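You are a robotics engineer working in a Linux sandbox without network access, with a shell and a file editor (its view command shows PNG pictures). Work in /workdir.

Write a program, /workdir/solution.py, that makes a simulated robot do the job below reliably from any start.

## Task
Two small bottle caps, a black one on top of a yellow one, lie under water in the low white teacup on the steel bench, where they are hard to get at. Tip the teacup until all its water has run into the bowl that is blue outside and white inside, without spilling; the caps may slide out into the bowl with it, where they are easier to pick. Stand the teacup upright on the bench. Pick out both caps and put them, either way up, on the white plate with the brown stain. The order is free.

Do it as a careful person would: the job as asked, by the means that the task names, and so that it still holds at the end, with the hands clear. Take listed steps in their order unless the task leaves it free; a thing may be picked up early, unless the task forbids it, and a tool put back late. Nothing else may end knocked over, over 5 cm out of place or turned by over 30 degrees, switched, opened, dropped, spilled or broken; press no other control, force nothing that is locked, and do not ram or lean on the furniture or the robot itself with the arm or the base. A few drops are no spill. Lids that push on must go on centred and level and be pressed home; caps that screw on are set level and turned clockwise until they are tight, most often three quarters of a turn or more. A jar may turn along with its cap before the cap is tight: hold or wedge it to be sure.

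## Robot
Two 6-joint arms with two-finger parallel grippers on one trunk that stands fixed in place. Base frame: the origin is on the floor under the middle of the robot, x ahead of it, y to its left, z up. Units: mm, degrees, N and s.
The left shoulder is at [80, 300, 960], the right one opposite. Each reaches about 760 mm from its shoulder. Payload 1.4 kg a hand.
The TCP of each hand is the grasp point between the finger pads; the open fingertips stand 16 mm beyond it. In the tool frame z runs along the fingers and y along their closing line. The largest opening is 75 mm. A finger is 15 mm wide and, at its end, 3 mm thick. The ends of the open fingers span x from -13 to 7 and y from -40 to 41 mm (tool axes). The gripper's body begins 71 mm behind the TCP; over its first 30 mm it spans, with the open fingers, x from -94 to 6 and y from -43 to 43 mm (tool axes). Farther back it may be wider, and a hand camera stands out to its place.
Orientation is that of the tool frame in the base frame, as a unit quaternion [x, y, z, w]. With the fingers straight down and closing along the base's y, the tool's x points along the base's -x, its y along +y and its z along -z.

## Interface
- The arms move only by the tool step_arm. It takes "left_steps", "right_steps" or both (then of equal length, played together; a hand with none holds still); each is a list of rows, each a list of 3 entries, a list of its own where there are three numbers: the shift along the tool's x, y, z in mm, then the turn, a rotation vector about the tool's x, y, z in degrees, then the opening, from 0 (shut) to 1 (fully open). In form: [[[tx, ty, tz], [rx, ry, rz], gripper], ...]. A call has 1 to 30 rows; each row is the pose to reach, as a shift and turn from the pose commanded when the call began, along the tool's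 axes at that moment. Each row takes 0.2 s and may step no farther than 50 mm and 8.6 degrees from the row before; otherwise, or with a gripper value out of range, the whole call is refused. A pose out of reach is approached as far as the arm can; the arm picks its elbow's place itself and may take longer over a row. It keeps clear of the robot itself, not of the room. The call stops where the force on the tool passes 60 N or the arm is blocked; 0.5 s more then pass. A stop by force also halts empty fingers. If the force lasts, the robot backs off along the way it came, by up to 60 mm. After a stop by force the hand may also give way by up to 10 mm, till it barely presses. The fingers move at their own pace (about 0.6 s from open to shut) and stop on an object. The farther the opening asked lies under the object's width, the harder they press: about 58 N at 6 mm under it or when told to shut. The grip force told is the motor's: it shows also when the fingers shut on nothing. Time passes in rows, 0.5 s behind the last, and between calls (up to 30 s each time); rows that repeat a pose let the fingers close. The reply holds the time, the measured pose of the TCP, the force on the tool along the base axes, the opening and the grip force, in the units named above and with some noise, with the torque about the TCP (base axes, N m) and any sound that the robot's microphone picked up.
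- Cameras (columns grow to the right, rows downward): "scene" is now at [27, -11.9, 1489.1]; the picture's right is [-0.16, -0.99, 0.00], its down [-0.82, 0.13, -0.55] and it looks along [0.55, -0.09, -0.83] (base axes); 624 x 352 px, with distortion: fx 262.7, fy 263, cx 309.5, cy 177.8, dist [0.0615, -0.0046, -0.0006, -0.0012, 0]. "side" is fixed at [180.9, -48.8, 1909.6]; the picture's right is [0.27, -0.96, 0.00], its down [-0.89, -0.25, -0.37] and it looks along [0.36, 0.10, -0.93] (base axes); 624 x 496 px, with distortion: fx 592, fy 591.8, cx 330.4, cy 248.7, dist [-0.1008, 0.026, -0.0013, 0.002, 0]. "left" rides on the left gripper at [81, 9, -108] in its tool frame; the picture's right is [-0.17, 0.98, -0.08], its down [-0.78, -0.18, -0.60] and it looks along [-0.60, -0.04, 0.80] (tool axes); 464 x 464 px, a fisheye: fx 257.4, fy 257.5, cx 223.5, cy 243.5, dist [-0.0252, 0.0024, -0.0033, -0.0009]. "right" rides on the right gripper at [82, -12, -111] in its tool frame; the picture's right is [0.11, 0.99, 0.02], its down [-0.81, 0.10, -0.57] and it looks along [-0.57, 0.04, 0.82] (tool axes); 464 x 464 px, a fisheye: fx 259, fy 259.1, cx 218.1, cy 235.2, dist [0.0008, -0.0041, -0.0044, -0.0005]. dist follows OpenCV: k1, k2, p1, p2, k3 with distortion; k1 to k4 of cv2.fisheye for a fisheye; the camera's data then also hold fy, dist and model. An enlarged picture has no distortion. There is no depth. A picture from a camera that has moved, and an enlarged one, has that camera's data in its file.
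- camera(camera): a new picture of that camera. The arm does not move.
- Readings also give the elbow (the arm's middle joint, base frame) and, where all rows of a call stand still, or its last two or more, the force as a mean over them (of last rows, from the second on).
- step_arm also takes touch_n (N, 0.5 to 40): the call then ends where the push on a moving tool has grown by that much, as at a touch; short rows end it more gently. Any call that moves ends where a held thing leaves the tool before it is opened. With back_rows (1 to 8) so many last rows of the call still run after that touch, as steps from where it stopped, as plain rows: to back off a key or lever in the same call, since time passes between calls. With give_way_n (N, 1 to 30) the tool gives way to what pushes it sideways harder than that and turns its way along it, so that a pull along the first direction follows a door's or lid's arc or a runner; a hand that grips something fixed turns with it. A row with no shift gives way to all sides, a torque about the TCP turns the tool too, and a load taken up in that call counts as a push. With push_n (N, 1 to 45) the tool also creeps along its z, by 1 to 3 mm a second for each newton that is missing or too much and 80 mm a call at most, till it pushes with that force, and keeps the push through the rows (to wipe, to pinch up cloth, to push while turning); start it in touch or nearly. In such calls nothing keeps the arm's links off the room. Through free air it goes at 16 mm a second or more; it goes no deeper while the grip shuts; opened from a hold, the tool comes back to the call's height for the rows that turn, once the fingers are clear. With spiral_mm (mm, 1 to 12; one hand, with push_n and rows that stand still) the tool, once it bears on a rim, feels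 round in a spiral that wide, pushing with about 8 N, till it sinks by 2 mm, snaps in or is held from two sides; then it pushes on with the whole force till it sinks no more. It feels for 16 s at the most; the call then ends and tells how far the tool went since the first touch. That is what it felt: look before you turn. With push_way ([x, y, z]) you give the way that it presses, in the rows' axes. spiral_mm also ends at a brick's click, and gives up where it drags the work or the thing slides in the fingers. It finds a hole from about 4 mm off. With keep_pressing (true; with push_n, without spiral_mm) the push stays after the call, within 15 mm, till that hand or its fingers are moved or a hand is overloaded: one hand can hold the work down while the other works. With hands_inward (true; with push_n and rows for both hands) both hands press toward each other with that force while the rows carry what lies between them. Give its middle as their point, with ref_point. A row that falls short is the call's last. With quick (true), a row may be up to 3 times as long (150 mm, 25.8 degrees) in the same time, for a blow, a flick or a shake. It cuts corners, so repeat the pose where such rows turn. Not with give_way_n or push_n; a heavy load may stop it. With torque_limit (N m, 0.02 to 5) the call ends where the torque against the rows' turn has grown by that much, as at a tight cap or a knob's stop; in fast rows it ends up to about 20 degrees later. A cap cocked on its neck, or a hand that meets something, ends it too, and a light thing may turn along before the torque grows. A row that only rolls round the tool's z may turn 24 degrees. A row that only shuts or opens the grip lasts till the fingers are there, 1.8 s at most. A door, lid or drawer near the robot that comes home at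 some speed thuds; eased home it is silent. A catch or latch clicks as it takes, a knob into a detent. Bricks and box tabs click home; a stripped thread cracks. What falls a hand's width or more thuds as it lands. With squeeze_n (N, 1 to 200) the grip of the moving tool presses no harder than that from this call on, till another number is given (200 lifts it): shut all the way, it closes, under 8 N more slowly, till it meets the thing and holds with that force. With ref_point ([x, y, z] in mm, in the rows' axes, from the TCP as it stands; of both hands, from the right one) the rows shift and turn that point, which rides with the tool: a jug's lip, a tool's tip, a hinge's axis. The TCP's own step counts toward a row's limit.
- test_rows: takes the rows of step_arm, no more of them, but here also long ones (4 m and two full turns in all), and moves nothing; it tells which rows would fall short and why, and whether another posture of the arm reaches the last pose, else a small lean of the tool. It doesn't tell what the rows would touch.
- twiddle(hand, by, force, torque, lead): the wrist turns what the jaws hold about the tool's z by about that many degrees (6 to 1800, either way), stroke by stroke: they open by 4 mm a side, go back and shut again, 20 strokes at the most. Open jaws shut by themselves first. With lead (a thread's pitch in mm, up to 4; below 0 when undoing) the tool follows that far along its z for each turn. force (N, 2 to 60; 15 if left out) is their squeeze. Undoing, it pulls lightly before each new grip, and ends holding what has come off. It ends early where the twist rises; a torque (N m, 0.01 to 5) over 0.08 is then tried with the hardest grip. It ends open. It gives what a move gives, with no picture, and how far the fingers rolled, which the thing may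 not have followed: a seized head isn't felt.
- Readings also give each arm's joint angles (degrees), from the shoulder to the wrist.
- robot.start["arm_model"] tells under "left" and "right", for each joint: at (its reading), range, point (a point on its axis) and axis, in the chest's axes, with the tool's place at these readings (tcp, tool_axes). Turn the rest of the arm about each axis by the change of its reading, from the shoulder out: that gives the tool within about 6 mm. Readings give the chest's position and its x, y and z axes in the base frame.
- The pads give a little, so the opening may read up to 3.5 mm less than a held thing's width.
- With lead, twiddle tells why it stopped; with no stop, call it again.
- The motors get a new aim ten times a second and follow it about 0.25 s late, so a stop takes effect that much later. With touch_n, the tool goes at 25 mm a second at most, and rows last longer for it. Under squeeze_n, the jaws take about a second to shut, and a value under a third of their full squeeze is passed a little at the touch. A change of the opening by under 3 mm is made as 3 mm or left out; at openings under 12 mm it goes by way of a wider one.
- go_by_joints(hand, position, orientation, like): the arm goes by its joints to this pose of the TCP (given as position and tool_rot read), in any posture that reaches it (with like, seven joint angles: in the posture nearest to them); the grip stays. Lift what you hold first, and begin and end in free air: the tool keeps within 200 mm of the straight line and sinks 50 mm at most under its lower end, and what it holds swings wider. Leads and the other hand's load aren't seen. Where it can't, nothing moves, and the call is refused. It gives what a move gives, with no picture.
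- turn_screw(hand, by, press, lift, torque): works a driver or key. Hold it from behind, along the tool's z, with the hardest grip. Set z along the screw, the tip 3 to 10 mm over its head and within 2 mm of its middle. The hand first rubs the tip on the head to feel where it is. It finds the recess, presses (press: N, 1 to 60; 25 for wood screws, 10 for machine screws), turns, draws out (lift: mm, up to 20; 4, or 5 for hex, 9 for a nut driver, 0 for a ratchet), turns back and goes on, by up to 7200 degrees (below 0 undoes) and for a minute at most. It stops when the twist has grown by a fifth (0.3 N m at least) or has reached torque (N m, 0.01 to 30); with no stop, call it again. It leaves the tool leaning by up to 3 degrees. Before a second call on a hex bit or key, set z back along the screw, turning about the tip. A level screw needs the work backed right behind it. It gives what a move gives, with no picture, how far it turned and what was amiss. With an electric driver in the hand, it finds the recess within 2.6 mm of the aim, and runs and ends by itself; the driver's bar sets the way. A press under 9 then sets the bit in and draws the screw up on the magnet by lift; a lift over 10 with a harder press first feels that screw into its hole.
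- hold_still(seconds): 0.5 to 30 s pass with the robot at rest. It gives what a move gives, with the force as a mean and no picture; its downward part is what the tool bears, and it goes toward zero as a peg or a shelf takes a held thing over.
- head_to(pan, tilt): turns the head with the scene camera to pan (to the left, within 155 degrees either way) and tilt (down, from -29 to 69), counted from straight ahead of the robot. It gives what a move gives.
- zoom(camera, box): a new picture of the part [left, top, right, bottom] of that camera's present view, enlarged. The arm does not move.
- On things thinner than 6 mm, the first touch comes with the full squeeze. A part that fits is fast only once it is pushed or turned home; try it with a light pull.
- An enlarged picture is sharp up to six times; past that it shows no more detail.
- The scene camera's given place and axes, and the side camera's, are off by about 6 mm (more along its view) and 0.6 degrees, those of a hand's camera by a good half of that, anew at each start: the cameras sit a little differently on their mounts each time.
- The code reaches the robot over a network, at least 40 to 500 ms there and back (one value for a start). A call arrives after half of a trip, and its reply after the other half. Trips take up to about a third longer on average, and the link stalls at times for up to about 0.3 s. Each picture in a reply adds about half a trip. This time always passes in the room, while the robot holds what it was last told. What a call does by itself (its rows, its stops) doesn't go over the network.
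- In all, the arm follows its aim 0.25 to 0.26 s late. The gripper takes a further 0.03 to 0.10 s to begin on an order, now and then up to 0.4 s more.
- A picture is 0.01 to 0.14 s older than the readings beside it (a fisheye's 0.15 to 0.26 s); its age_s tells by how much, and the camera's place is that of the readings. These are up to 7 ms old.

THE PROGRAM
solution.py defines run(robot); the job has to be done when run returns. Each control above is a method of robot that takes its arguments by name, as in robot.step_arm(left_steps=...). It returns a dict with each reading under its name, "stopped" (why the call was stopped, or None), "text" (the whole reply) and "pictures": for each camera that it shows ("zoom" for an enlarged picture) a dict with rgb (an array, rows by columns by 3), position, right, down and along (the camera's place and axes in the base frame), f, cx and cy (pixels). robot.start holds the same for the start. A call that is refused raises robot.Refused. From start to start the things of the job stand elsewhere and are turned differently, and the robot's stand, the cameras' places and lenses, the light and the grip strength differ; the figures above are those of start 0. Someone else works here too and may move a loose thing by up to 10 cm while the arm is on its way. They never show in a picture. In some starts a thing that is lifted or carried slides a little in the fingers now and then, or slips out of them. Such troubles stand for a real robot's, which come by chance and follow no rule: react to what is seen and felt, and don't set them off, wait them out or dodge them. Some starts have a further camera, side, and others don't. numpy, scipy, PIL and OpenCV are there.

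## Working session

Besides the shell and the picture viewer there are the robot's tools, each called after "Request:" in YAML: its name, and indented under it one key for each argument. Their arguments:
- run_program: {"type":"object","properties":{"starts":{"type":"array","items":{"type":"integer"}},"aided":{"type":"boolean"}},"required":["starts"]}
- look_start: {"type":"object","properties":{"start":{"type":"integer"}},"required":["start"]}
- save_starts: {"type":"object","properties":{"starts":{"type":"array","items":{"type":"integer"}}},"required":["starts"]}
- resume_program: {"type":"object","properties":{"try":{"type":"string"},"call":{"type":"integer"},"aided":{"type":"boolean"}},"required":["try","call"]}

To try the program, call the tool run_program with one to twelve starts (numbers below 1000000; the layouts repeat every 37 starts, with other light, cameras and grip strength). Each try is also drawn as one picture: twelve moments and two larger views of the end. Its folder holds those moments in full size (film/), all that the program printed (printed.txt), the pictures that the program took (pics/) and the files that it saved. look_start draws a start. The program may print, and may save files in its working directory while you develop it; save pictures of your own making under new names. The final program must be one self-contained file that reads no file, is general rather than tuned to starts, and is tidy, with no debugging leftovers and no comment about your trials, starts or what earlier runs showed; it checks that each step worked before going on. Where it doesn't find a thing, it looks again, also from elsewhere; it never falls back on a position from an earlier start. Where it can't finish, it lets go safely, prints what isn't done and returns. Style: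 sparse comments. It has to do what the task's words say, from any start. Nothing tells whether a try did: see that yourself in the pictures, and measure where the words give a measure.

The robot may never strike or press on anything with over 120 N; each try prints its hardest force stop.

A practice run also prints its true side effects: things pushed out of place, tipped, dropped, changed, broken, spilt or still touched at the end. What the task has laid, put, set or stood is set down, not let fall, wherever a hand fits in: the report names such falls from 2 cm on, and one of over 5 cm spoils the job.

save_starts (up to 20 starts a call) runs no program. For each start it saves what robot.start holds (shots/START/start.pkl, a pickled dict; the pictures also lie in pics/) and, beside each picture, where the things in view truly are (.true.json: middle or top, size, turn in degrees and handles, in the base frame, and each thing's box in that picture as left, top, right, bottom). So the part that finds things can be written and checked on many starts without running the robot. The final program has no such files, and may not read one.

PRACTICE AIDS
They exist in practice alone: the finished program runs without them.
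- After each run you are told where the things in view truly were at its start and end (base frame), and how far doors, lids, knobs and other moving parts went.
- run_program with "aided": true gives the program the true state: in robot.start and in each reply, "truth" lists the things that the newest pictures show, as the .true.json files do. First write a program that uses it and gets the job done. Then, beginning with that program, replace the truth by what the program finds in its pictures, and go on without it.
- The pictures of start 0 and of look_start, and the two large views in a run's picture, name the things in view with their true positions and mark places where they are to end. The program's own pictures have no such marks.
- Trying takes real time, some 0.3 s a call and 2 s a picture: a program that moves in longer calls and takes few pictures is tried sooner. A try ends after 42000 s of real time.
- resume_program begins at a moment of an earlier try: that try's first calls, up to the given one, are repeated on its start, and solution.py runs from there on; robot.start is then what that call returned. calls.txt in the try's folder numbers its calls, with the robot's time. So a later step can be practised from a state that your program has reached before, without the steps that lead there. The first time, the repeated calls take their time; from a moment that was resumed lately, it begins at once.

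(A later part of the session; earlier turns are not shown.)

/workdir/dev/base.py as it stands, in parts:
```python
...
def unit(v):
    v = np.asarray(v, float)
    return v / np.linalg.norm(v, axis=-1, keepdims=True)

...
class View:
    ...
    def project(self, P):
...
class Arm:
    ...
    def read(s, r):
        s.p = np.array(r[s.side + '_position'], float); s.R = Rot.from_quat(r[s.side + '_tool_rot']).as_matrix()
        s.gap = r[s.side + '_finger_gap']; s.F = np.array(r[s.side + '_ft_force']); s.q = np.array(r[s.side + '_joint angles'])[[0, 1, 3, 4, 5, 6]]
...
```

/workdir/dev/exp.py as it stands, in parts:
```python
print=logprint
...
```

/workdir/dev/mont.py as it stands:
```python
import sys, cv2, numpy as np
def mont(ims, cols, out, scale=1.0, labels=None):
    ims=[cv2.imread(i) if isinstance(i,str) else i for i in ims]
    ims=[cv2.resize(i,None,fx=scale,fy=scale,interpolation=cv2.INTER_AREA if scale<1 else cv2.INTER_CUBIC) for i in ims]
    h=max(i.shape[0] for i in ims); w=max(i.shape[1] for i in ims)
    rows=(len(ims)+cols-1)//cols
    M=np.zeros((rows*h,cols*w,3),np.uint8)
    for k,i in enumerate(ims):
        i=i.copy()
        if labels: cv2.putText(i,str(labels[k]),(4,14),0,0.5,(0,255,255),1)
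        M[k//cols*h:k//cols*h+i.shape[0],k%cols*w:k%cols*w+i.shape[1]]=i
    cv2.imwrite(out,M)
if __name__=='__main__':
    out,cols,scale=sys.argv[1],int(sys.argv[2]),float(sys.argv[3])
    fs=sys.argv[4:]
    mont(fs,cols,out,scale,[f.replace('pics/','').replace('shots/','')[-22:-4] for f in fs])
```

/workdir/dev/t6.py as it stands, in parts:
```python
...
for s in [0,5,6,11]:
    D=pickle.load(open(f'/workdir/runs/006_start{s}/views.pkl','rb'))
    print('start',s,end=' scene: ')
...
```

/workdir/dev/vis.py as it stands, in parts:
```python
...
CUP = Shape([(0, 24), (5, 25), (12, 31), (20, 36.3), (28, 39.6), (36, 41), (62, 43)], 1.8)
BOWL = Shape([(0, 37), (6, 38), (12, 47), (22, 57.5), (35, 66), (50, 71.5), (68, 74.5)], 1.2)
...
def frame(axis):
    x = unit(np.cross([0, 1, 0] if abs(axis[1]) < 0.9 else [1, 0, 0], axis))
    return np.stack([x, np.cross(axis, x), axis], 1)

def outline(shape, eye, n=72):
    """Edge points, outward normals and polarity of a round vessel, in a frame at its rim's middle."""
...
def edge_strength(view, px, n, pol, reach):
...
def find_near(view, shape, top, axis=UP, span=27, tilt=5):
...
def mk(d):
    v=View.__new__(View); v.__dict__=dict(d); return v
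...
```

View /tmp/a.png

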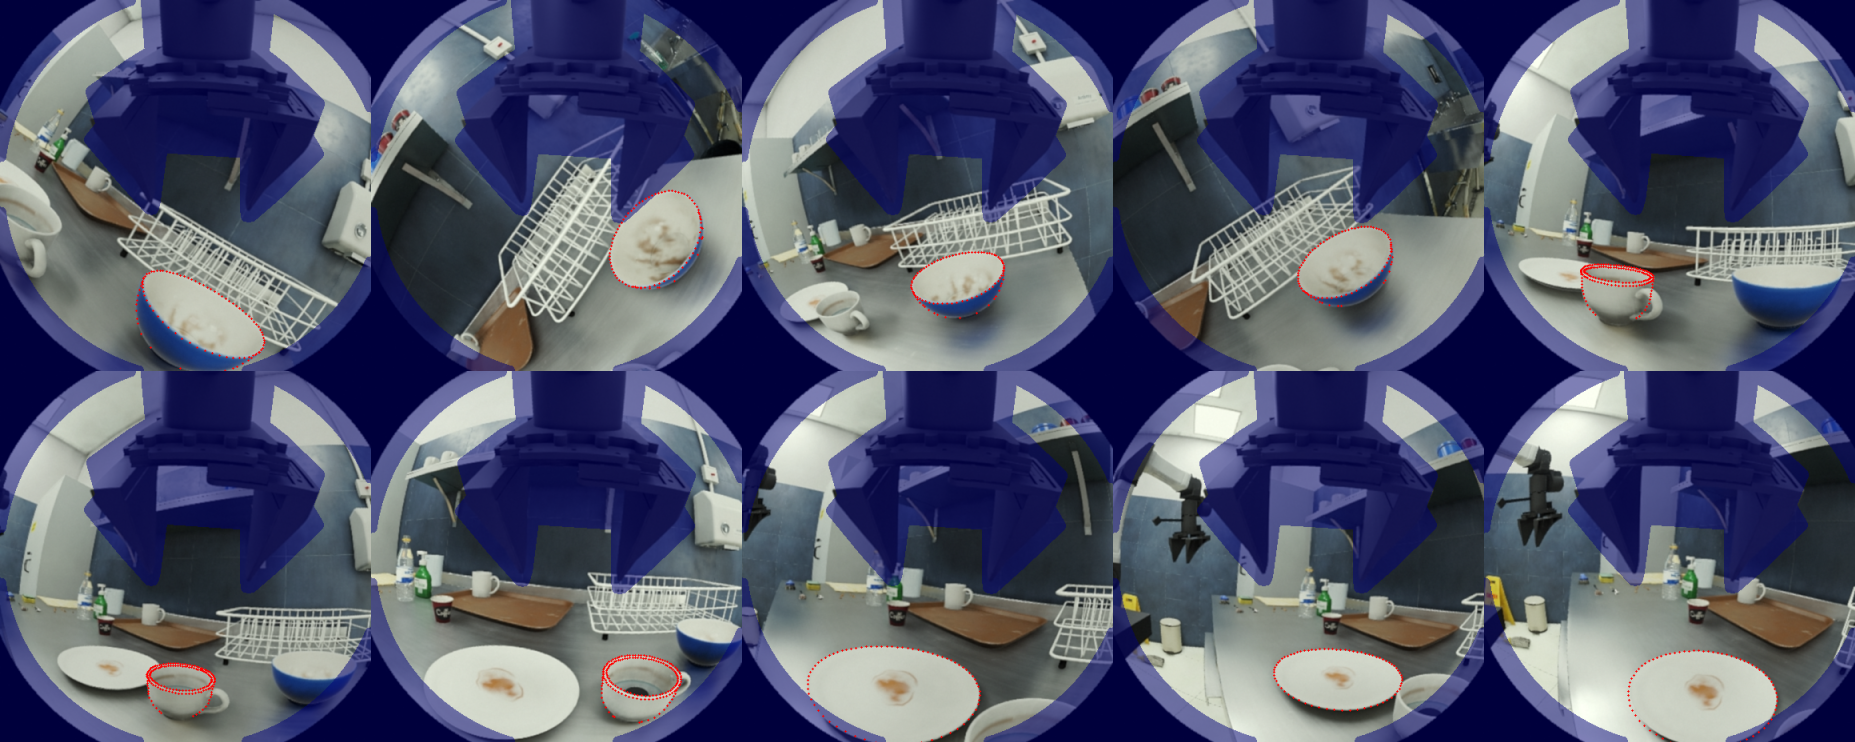

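```bash
cd /workdir/dev; cat > t8.py <<'E'
from vis import *
from mont import mont
ims=[]
for s in [0,5,6,11]:
    D=pickle.load(open(f'/workdir/runs/006_start{s}/views.pkl','rb'))
    for nm,sh,z in zip(['cup','bowl'],[CUP,BOWL],D['zs']):
        v=mk(z); t,ax,q=find_near(v,sh,D[nm],tilt=3)
        B=frame(ax); P,N,pol=outline(sh,(v.p-t)@B)
        px=v.project(t+P@B.T); n=v.project(t+(P+N)@B.T)-px; sc=np.median(np.linalg.norm(n,axis=1))
        ss,g=edge_strength(v,px,unit(n),pol,4); off=ss[g.argmax(1)]/sc
        k=72 if nm=='bowl' else 144
        print(s,nm,'tilt',np.degrees(ax[:2]),'outer',np.round(off[:72].reshape(8,9).mean(1),1),'inner',np.round(off[72:k].reshape(8,-1).mean(1),1) if k>72 else '', 'wall',dict(zip(np.round(P[k:,2]).astype(int).tolist(),np.round(off[k:].reshape(2,-1).mean(0),1).tolist())))
        if s in (5,6):
            im=cv2.resize(v.rgb[...,::-1],None,fx=2,fy=2,interpolation=cv2.INTER_CUBIC)
            for u in px: cv2.circle(im,tuple(np.int32(np.round(u*2+0.5))),1,(0,0,255),-1)
            ims.append(im[90:620,370:870])
mont(ims,4,'/tmp/a.png')
E
python3 t8.py
```

```text
0 cup tilt [-1.6   0.07] outer [-0.7 -0.1  0.4 -0.5 -0.5  0.3 -0.3 -0.9] inner [0.5 0.9 0.2 0.5 0.4 0.8 0.7 0.4] wall {-46: -0.7, -42: -0.7, -38: -0.4, -34: -0.6, -30: -0.4, -26: 0.6, -22: -0.2, -18: -0.1, -14: -0.1, -10: 0.1, -6: 0.7, -2: 1.2}
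0 bowl tilt [-0.46  0.21] outer [ 0.1  0.   0.1  0.  -0.   0.1 -0.  -0.1] inner  wall {-41: -0.3, -37: -0.3, -32: -1.1, -28: 0.2, -23: -0.3, -19: -2.4, -15: -0.9, -10: -0.3, -6: 0.2, -1: 0.3}
5 cup tilt [-1.83 -0.55] outer [-0.7 -0.1  0.4 -0.6 -1.1  0.2 -0.3 -0.9] inner [ 0.4  0.9 -0.1  0.3  0.6 -0.   0.8  0.4] wall {-42: -0.5, -38: -0.1, -34: -0.4, -30: 0.8, -26: -0.4, -22: -0.3, -18: -0.1, -14: 1.0, -10: -0.3, -6: 0.1, -2: 0.3}
5 bowl tilt [ 0.03 -0.39] outer [ 0.   0.  -0.1  0.1  0.1  0.2 -0.  -0. ] inner  wall {-32: -0.1, -28: -0.1, -23: 0.0, -19: -2.4, -15: -0.7, -10: 0.0, -6: 0.1, -1: 0.1}
6 cup tilt [-0.99 -0.14] outer [-0.8 -0.2  0.2 -0.6 -0.5 -0.1 -0.3 -1. ] inner [0.5 0.9 0.2 0.4 0.4 0.9 0.7 0.4] wall {-50: -1.1, -46: -0.9, -42: -0.7, -38: -0.4, -34: -0.5, -30: -0.4, -26: -0.5, -22: -0.4, -18: -0.1, -14: -0.1, -10: 0.2, -6: 1.1, -2: 1.2}
6 bowl tilt [-0.22  0.32] outer [ 0.2  0.1  0.   0.1  0.1 -0.   0.1  0.3] inner  wall {-46: -0.3, -41: 0.3, -37: -0.6, -32: -0.9, -28: 0.0, -23: 0.2, -19: -1.1, -15: -1.2, -10: -0.2, -6: -0.2, -1: 0.2}
11 cup tilt [-0.69 -0.33] outer [-0.4  0.2 -0.5 -0.6 -0.6  0.3 -0.4 -0.8] inner [ 0.4 -0.1  0.8  0.3  0.6  1.1  0.8  0.6] wall {-46: -1.0, -42: -0.9, -38: -0.5, -34: -0.6, -30: -0.5, -26: -0.6, -22: -0.4, -18: -0.2, -14: 0.0, -10: 0.1, -6: 0.2, -2: 0.4}
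11 bowl tilt [0.33 0.75] outer [ 0.   0.   0.2 -0.1  0.2  0.1  0.2  0. ] inner  wall {-46: -0.7, -41: 0.0, -37: 0.1, -32: -1.2, -28: 0.0, -23: 0.3, -19: -1.0, -15: -1.0, -10: -0.3, -6: -0.1, -1: -0.1}
```

View /tmp/a.png

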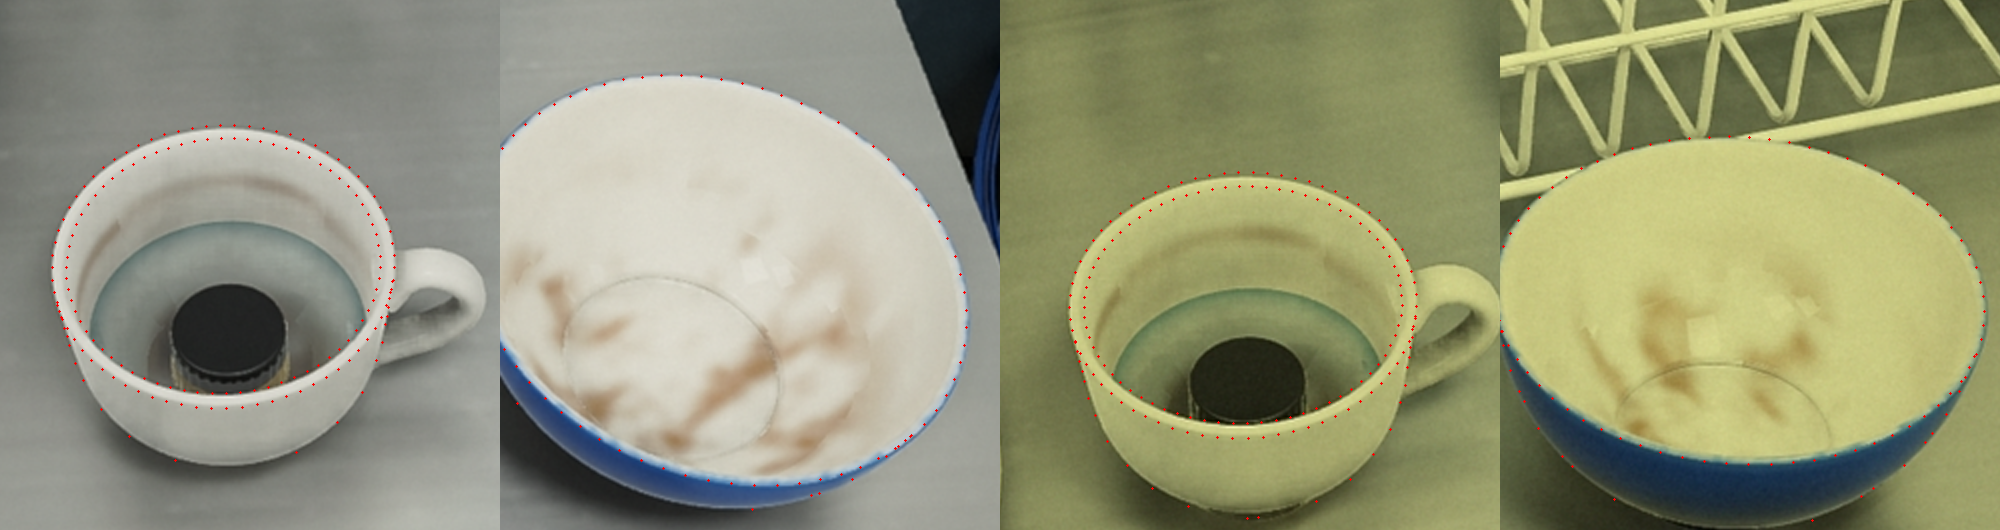

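```bash
cd /workdir/dev; cat > p1_geom.py <<'E'
"""Empty the teacup into the bowl, stand it back on the bench and lay both bottle caps on the plate."""
import cv2
import numpy as np
from scipy.interpolate import PchipInterpolator
from scipy.optimize import least_squares
from scipy.spatial.transform import Rotation

UP = np.array([0., 0., 1.])


class Trouble(Exception):
    """A step could not be done."""


# ---------------------------------------------------------------- geometry

def unit(v):
    v = np.asarray(v, float)
    return v / np.maximum(np.linalg.norm(v, axis=-1, keepdims=True), 1e-12)


def spin(vector):
    return Rotation.from_rotvec(vector, degrees=True).as_matrix()


def turn(axis, degrees):
    return spin(unit(axis) * np.asarray(degrees, float)[..., None])


def rotvec(R):
    return Rotation.from_matrix(R).as_rotvec(degrees=True)


def heading(degrees):
    a = np.radians(degrees)
    return np.stack([np.cos(a), np.sin(a), np.zeros_like(a)], -1)


def ring(n):
    return heading(np.arange(n) * 360 / n)


def azimuth(v):
    return np.degrees(np.arctan2(v[1], v[0]))


def apart(a, b):
    return np.abs((a - b + 180) % 360 - 180)


def angle(a, b):
    return np.degrees(np.arccos(np.clip(unit(a) @ unit(b), -1, 1)))


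def flat_distance(a, b):
    return np.linalg.norm((a - b)[..., :2], axis=-1)


def align(a, b):
    """The shortest turn that takes direction a to direction b."""
    return turn(np.cross(a, b) + [1e-9, 0, 0], angle(a, b))


def tool(az, lean):
    """Fingers down, leant by `lean` toward the heading `az`, the camera behind them."""
    return turn(UP, az) @ turn([0, 1, 0], -lean) @ np.diag([-1., 1., -1.])


def grid(*axes):
    return np.stack(np.meshgrid(*axes, indexing='ij'), -1).reshape(-1, len(axes)).astype(float)


FINGER = [(7, 16), (2, 16), (-3, 16), (7, 5), (7, -10), (7, -25), (7, -40), (7, -52),
          (-14, 6), (-27, -6), (-40, -17), (-52, -27), (-72, -36), (-90, -40), (-90, -52)]
TIP = np.array([7., 0., 16.])


def finger_points(gap, side):
    return np.array([(x, side * (gap / 2 + k * (3 + 0.37 * (16 - z))), z) for x, z in FINGER for k in (0, 1)])


def body_points(camera):
    plate = grid([-94, -69, -44, -19, 6], [-45, -22, 0, 22, 45], [-55, -80])
    barrel = [ring(8) * r + [-44, 0, z] for r, z in ((31, -105), (31, -130), (42, -166), (42, -200))]
    stalk = np.linspace([-15, 0, -125], camera, 5)
    return np.concatenate([plate, *barrel, stalk, camera + grid([-16, 16], [-14, 14], [-20, 10])])


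# ---------------------------------------------------------------- things

class Vessel:
    """A round vessel: outer wall as (height, radius), inner face as (radius, height), and where its rim was last seen."""

    def __init__(self, name, wall, inside, rim, lip):
        self.name, self.rim, self.lip = name, rim, lip
        self.height, self.radius = wall[-1]
        self.wall = PchipInterpolator(*np.array(wall, float).T)
        self.inside = np.array(inside, float).T
        self.top, self.axis = None, UP

    def local(self, P):
        d = P - self.top
        z = d @ self.axis
        return np.linalg.norm(d - z[..., None] * self.axis, axis=-1), z + self.height

    def point(self, x, y, above=0.0):
        z = np.interp(np.hypot(x, y), *self.inside) + above - self.height
        return self.top + np.stack([x, y, z], -1) @ align(UP, self.axis).T

    def overlap(self, P, margin):
        """How far each point has to rise to pass `margin` clear of the vessel."""
        r = np.arange(0, self.radius + 0.5, 0.5)
        rho = np.arange(0, self.radius + margin + 2, 0.5)
        d2 = margin ** 2 - (rho[:, None] - r) ** 2
        roof = np.where(d2 >= 0, np.interp(r, *self.inside) + np.sqrt(np.abs(d2)), -999).max(1)
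        at, z = self.local(P)
        return np.interp(at, rho, roof) - z


def teacup():
    return Vessel('teacup', [(0, 24), (4, 24.5), (12, 30.3), (20, 36), (28, 39.5), (36, 41), (46, 42.2), (62, 43)],
                  [(0, 12), (16, 14), (28, 19), (36, 28), (39, 40), (40.4, 62), (43, 62)], 41.7, 1.3)


def blue_bowl():
    return Vessel('bowl', [(0, 36.5), (6, 37.5), (12, 46), (22, 56.3), (35, 64.8), (50, 70.8), (68, 74.5)],
                  [(0, 9), (32, 10), (42, 15), (52, 23), (61, 35), (68, 50), (72, 68), (74.5, 68)], 72.8, 0.6)


def white_plate():
    return Vessel('plate', [(0, 58), (20, 99.3)], [(0, 8), (58, 9), (99.3, 20)], 98.3, 1.0)


HANDLE = np.array([(50, -7), (57, -7), (63, -12), (66, -20), (63, -29), (55, -36)], float)


def cup_points(cup, handle):
    """The teacup's outside, from the middle of its rim."""
    wall = [ring(16) * cup.wall(h) + UP * (h - cup.height) for h in (0, 20, 36, cup.height)]
    loop = [heading(handle + a) * (HANDLE[:, :1] + 3) + UP * HANDLE[:, 1:] for a in (-8, 8)]
    return np.concatenate(wall + loop)


E
cat > p2_vis.py <<'E'
# ---------------------------------------------------------------- pictures

class View:
    def __init__(self, picture):
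        self.rgb = np.ascontiguousarray(picture['rgb'])
        self.h, self.w = self.rgb.shape[:2]
        self.p = np.array(picture['position'], float)
        self.R = np.array([picture['right'], picture['down'], picture['along']], float).T
        self.f = np.array([picture['f'], picture.get('fy', picture['f'])], float)
        self.c = np.array([picture['cx'], picture['cy']], float)
        self.k = picture.get('dist')
        self.fisheye = self.k is not None and picture.get('model') == 'fisheye'
        self.soft = cv2.GaussianBlur(self.rgb.astype(np.float32), (0, 0), 0.9)
        self.hidden = np.zeros((self.h, self.w), np.uint8)
        if self.fisheye:
            y, x = np.mgrid[:self.h, :self.w]
            self.hidden[np.hypot(x - self.c[0], y - self.c[1]) > 1.03 * self.f[0]] = 1

    def project(self, P):
        X, k = (np.asarray(P, float) - self.p) @ self.R, self.k
        if self.fisheye:
            r = np.maximum(np.hypot(X[..., 0], X[..., 1]), 1e-9)
            t = np.arctan2(r, X[..., 2])
            t2 = np.minimum(t * t, 2.0)
            u = X[..., :2] * (t * (1 + t2 * (k[0] + t2 * (k[1] + t2 * (k[2] + t2 * k[3])))) / r)[..., None]
        else:
            u = X[..., :2] / np.maximum(X[..., 2:], 1.0)
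            if k is not None:
                x, y = u[..., 0], u[..., 1]
                r2 = np.minimum(x * x + y * y, 4.0)
                g = 1 + r2 * (k[0] + r2 * (k[1] + r2 * k[4]))
                u = np.stack([x * g + 2 * k[2] * x * y + k[3] * (r2 + 2 * x * x),
                              y * g + 2 * k[3] * x * y + k[2] * (r2 + 2 * y * y)], -1)
        return np.clip(u * self.f + self.c, -9000, 9000)

    def scale(self, P):
        """Pixels to a millimetre at P."""
        d = np.asarray(P) - self.p
        return self.f[0] / (np.linalg.norm(d) if self.fisheye else max(d @ self.R[:, 2], 1.0))

    def hide(self, P, grow=0.025):
        """Marks the convex body with corners P as blocking the view."""
        P = (P[:, None] + P[None]).reshape(-1, 3) / 2
        P = P[(P - self.p) @ self.R[:, 2] > 5]
        if len(P) > 2:
            hull = cv2.convexHull(self.project(P).astype(np.int32))
            cv2.fillConvexPoly(self.hidden, hull, 1)
            cv2.polylines(self.hidden, [hull], True, 1, int(2 * grow * self.f[0]) + 1)

    def visible(self, px):
        x, y = px[..., 0], px[..., 1]
        inside = (x > 2) & (y > 2) & (x < self.w - 3) & (y < self.h - 3)
        return inside & (self.hidden[np.clip(y, 0, self.h - 1).astype(int), np.clip(x, 0, self.w - 1).astype(int)] == 0)

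    def colours(self, P):
        px = self.project(P).reshape(1, -1, 2)
        return sample(self.soft, px)[0][self.visible(px)[0]]


def sample(image, px):
    px = px.astype(np.float32)
    return cv2.remap(image, px[..., 0], px[..., 1], cv2.INTER_LINEAR, borderMode=cv2.BORDER_REPLICATE)


def outline(vessel, eye):
    """Edge points, their normals and the sign of their contrast (0: either), seen from `eye`, in the rim's frame."""
    out = ring(72)
    core = out * vessel.rim - UP * vessel.lip
    N = unit(np.cross(np.cross(UP, out), eye - core))
    near = out @ eye > vessel.rim
    if eye[2] < 0.08 * np.linalg.norm(eye):
        upper = near if eye[2] < 0 else ~near
        N = N * np.sign(N[:, 2:])
        parts = [((core + N * vessel.lip)[upper], N[upper], 0)]
    else:
        parts = [(core + N * vessel.lip, N, 0)]
        if vessel.name == 'teacup':
            parts.append(((core - N * vessel.lip)[near], N[near], 1))
    if vessel.name != 'plate':
        h = np.linspace(9, vessel.height - 3, 120)
        r, slope, z = vessel.wall(h), vessel.wall(h, 1), h - vessel.height
        c = (r + slope * (eye[2] - z)) / max(np.hypot(*eye[:2]), 1e-6)
        ok = np.flatnonzero(np.cumprod(np.abs(c[::-1]) < 1)[::-1])
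        for side in (-1, 1) if len(ok) > 1 else ():
            o = heading(azimuth(eye) + side * np.degrees(np.arccos(c[ok])))
            P = o * r[ok, None] + UP * z[ok, None]
            run = np.r_[0, np.cumsum(np.linalg.norm(np.diff(P, axis=0), axis=1))]
            pick = np.unique(np.searchsorted(run, np.arange(0, run[-1], vessel.rim / 14)))
            parts.append((P[pick], unit(o - UP * slope[ok, None])[pick], 0))
    return (np.concatenate([p for p, _, _ in parts]), np.concatenate([n for _, n, _ in parts]),
            np.concatenate([np.full(len(p), s) for p, _, s in parts]))


def nearest_edges(view, px, normals, sign, reach):
    """Offset and contrast of the strongest edge along each normal."""
    s = np.arange(-reach - 1, reach + 1.01, 0.5)
    v = np.log(sample(view.soft, px[:, None] + normals[:, None] * s[:, None]) + 25)
    d, s = v[:, 4:] - v[:, :-4], s[2:-2]
    g = np.where(sign[:, None] == 0, np.sqrt((d * d).mean(-1)), np.maximum(d.mean(-1) * sign[:, None], 0))
    k = (g * (1 - 0.5 * (s / reach) ** 2)).argmax(1)
    return s[k], g[np.arange(len(k)), k] * view.visible(px) * (np.abs(s[k]) < reach)


def fit_vessel(view, vessel, top, axis, tilt, reaches=(5, 3, 2, 1.5, 1.5)):
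    """Draws the outline onto the picture's edges; gives the share of it that is borne out, the rim's middle and the axis."""
    B, leant, share = align(UP, axis), np.zeros(2), 0.0
    for mm in reaches:
        P, N, sign = outline(vessel, (view.p - top) @ B)
        px, scale = view.project(top + P @ B.T), view.scale(top)
        n = unit(view.project(top + (P + N) @ B.T) - px)
        reach = int(np.clip(round(mm * scale), 2, 40))
        offset, contrast = nearest_edges(view, px, n, sign, reach)
        weight = np.sqrt(np.clip(contrast / 0.05, 0, 1))

        def misfit(x):
            moved = view.project(top + x[:3] + P @ (B @ spin([x[3], x[4], 0])).T)
            return np.r_[weight * (((moved - px) * n).sum(1) - offset), (leant + x[3:]) / tilt, x[:3] / 100]

        x = least_squares(misfit, np.zeros(5), loss='soft_l1', f_scale=max(0.5, reach / 6), max_nfev=12).x
        top, B, leant = top + x[:3], B @ spin([x[3], x[4], 0]), leant + x[3:]
        good = (contrast > 0.025) & (np.abs(offset) <= max(1.0, 0.7 * scale))
        share = good.sum() / max(view.visible(px).sum(), 0.55 * len(px))
    return share, top, B[:, 2]


def rim_scores(view, radius, tops, axis, blur):
    """How well a circle about each of `tops` follows edges."""
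    sigma = float(np.clip(blur * view.scale(tops.mean(0)), 1, 12))
    grey = np.log(cv2.GaussianBlur(view.rgb[..., :2].mean(2, dtype=np.float32), (0, 0), sigma) + 25)
    slope = np.dstack([cv2.Sobel(grey, -1, 1, 0), cv2.Sobel(grey, -1, 0, 1)]) * (sigma / 3.2)
    slope /= np.linalg.norm(slope, axis=2, keepdims=True) + 0.06
    circle, scores = ring(40) @ align(UP, axis).T * radius, []
    for part in np.array_split(tops, 1 + len(tops) // 8000):
        px = view.project(part[:, None] + circle)
        t = unit(np.roll(px, 1, 1) - np.roll(px, -1, 1))
        g, seen = sample(slope, px), view.visible(px)
        s = np.abs(g[..., 0] * t[..., 1] - g[..., 1] * t[..., 0]) - np.abs((g * t).sum(-1))
        scores.append((s * seen).sum(1) / np.maximum(seen.sum(1), 26))
    return np.concatenate(scores)


def find_near(view, vessel, top, axis, span, tilt):
    """The best fit within `span` of a guess, across the line of sight."""
    F = align(UP, top - view.p)
    steps = np.arange(-span, span + 1, 3.0)
    tops = top + grid(steps, steps, np.linspace(-0.07, 0.07, 5) * np.linalg.norm(top - view.p)) @ F.T
    fits = []
    for lean in (-4, 0, 4) if tilt > 2 else (0,):
        a = turn(np.cross(F[:, 2], axis), lean) @ axis
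        fits.append(fit_vessel(view, vessel, tops[rim_scores(view, vessel.rim + vessel.lip, tops, a, 1.5).argmax()], a, tilt))
    return max(fits, key=lambda fit: fit[0])


def peaks(places, scores, count, spacing):
    scores, found = scores.copy(), []
    for _ in range(count):
        k = scores.argmax()
        found.append((scores[k], places[k]))
        scores[flat_distance(places, places[k]) < spacing] = -9
    return found


def warmth(colours):
    """Red against blue."""
    return np.log((colours[..., 0] + 15) / (colours[..., 2] + 15))


def looks_right(view, vessel, top, axis=UP):
    """Checks the colours that tell the three vessels from other round things."""
    B = align(UP, axis)
    disc = np.concatenate([ring(36) * vessel.rim * k for k in (0.8, 0.88, 0.95)])
    white = view.colours(top + disc @ B.T)
    if len(white) < 20:
        return False
    white = np.percentile(white, 70, axis=0)
    if white.mean() < 0.8 * np.median(view.soft.mean(2)):
        return False
    if vessel.name == 'plate':
        stain = view.colours(top + (grid(np.arange(-36, 37, 3), np.arange(-36, 37, 3), [-11])) @ B.T)
        return len(stain) < 400 or np.percentile(warmth(stain), 97) > warmth(white) + 0.15
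    toward = heading(azimuth((view.p - top) @ B) + np.arange(-60, 61, 5))
    wall = view.colours(top + np.concatenate([toward * vessel.wall(vessel.height - d) - UP * d for d in (2, 8, 14, 20)]) @ B.T)
    if len(wall) < 10:
        return True
    blue = np.percentile(warmth(wall), 30) < warmth(white) - 0.3
    return blue == (vessel.name == 'bowl')


def handle_azimuth(view, cup):
    angles = np.arange(0, 360, 3.0)
    out = heading(angles)[:, None]
    middle = cup.top + out * HANDLE[:, :1] + UP * HANDLE[:, 1:]
    across = np.cross(UP, out) * 11
    grey = np.log(view.soft.mean(2) + 25)
    mid, left, right = (sample(grey, view.project(middle + k * across)) for k in (0, 1, -1))
    body = cv2.convexHull(view.project(cup.top + cup_points(cup, 0)[:64]).astype(np.float32))
    clear = np.array([[cv2.pointPolygonTest(body, (float(x), float(y)), True) < -3 * view.scale(cup.top) for x, y in row]
                      for row in view.project(middle)])
    ridge = np.maximum(np.minimum(mid - left, mid - right), 0.5 * np.minimum(left - mid, right - mid))
    score = (np.maximum(ridge, 0) * clear).sum(1)
    return angles[(score + np.roll(score, 1) + np.roll(score, -1)).argmax()]


E
cat > t9.py <<'E'
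exec(open('p1_geom.py').read()+open('p2_vis.py').read())
import pickle,time
np.set_printoptions(suppress=True, linewidth=200, precision=2)
def mk(d):
    return View(dict(rgb=d['rgb'],position=d['p'],right=d['R'][:,0],down=d['R'][:,1],along=d['R'][:,2],f=d['f'][0],fy=d['f'][1],cx=d['c'][0],cy=d['c'][1],dist=d['k'],model='fisheye' if d['fisheye'] else 'radial'))
for s in [0,5,6,11]:
    D=pickle.load(open(f'/workdir/runs/006_start{s}/views.pkl','rb'))
    w=mk(D['wide'])
    for nm,V,z in zip(['cup','bowl','plate'],[teacup(),blue_bowl(),white_plate()],D['zs']):
        t0=time.time()
        tops=grid(np.arange(280,830,4),np.arange(-560,420,4),[850+V.height])
        pk=peaks(tops,rim_scores(w,V.radius,tops,UP,2),3,40)
        v=mk(z); q,t,ax=find_near(v,V,pk[0][1],UP,9,0.6); V.top=t
        print(s,nm,[('%.2f'%a,int(flat_distance(p,D[nm])),int(looks_right(w,V,p))) for a,p in pk],'%.2f'%q,t-D[nm],looks_right(v,V,t),handle_azimuth(v,V) if nm=='cup' else '','%.1fs'%(time.time()-t0))
E
python3 t9.py
```

```text
0 cup [('0.69', 12, 1), ('0.44', 456, 1), ('0.38', 388, 1)] 0.83 [-1.73 -3.   12.64] True 276.0 0.2s
0 bowl [('0.78', 13, 1), ('0.51', 237, 0), ('0.35', 616, 0)] 0.98 [ 0.28 -1.56 11.06] True  0.2s
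0 plate [('0.80', 5, 1), ('0.35', 753, 0), ('0.33', 517, 1)] 1.00 [-0.08 -3.58  8.89] True  0.2s
5 cup [('0.68', 9, 1), ('0.45', 204, 1), ('0.38', 272, 1)] 0.90 [2.66 8.91 1.02] True 264.0 0.2s
5 bowl [('0.63', 14, 1), ('0.47', 175, 0), ('0.36', 386, 0)] 0.97 [ 4.63 11.56 -4.46] True  0.2s
5 plate [('0.84', 8, 1), ('0.40', 668, 0), ('0.35', 477, 1)] 1.00 [ 4.36  9.8  -0.33] True  0.2s
6 cup [('0.65', 13, 1), ('0.40', 364, 1), ('0.38', 257, 1)] 0.79 [-10.43   5.73   0.18] True 273.0 0.2s
6 bowl [('0.65', 20, 1), ('0.54', 297, 0), ('0.35', 197, 0)] 0.98 [-4.93  7.84 -5.48] True  0.2s
6 plate [('0.86', 17, 1), ('0.33', 575, 0), ('0.31', 360, 1)] 1.00 [-13.04   6.3    0.14] True  0.2s
11 cup [('0.63', 8, 1), ('0.39', 281, 1), ('0.38', 272, 1)] 0.70 [-2.66  6.46 -0.71] True 270.0 0.2s
11 bowl [('0.71', 6, 1), ('0.35', 127, 0), ('0.33', 352, 0)] 0.91 [ 2.78  6.51 -5.45] True  0.2s
11 plate [('0.85', 7, 1), ('0.29', 572, 0), ('0.29', 349, 0)] 1.00 [-4.44  7.55 -0.67] True  0.2s
```

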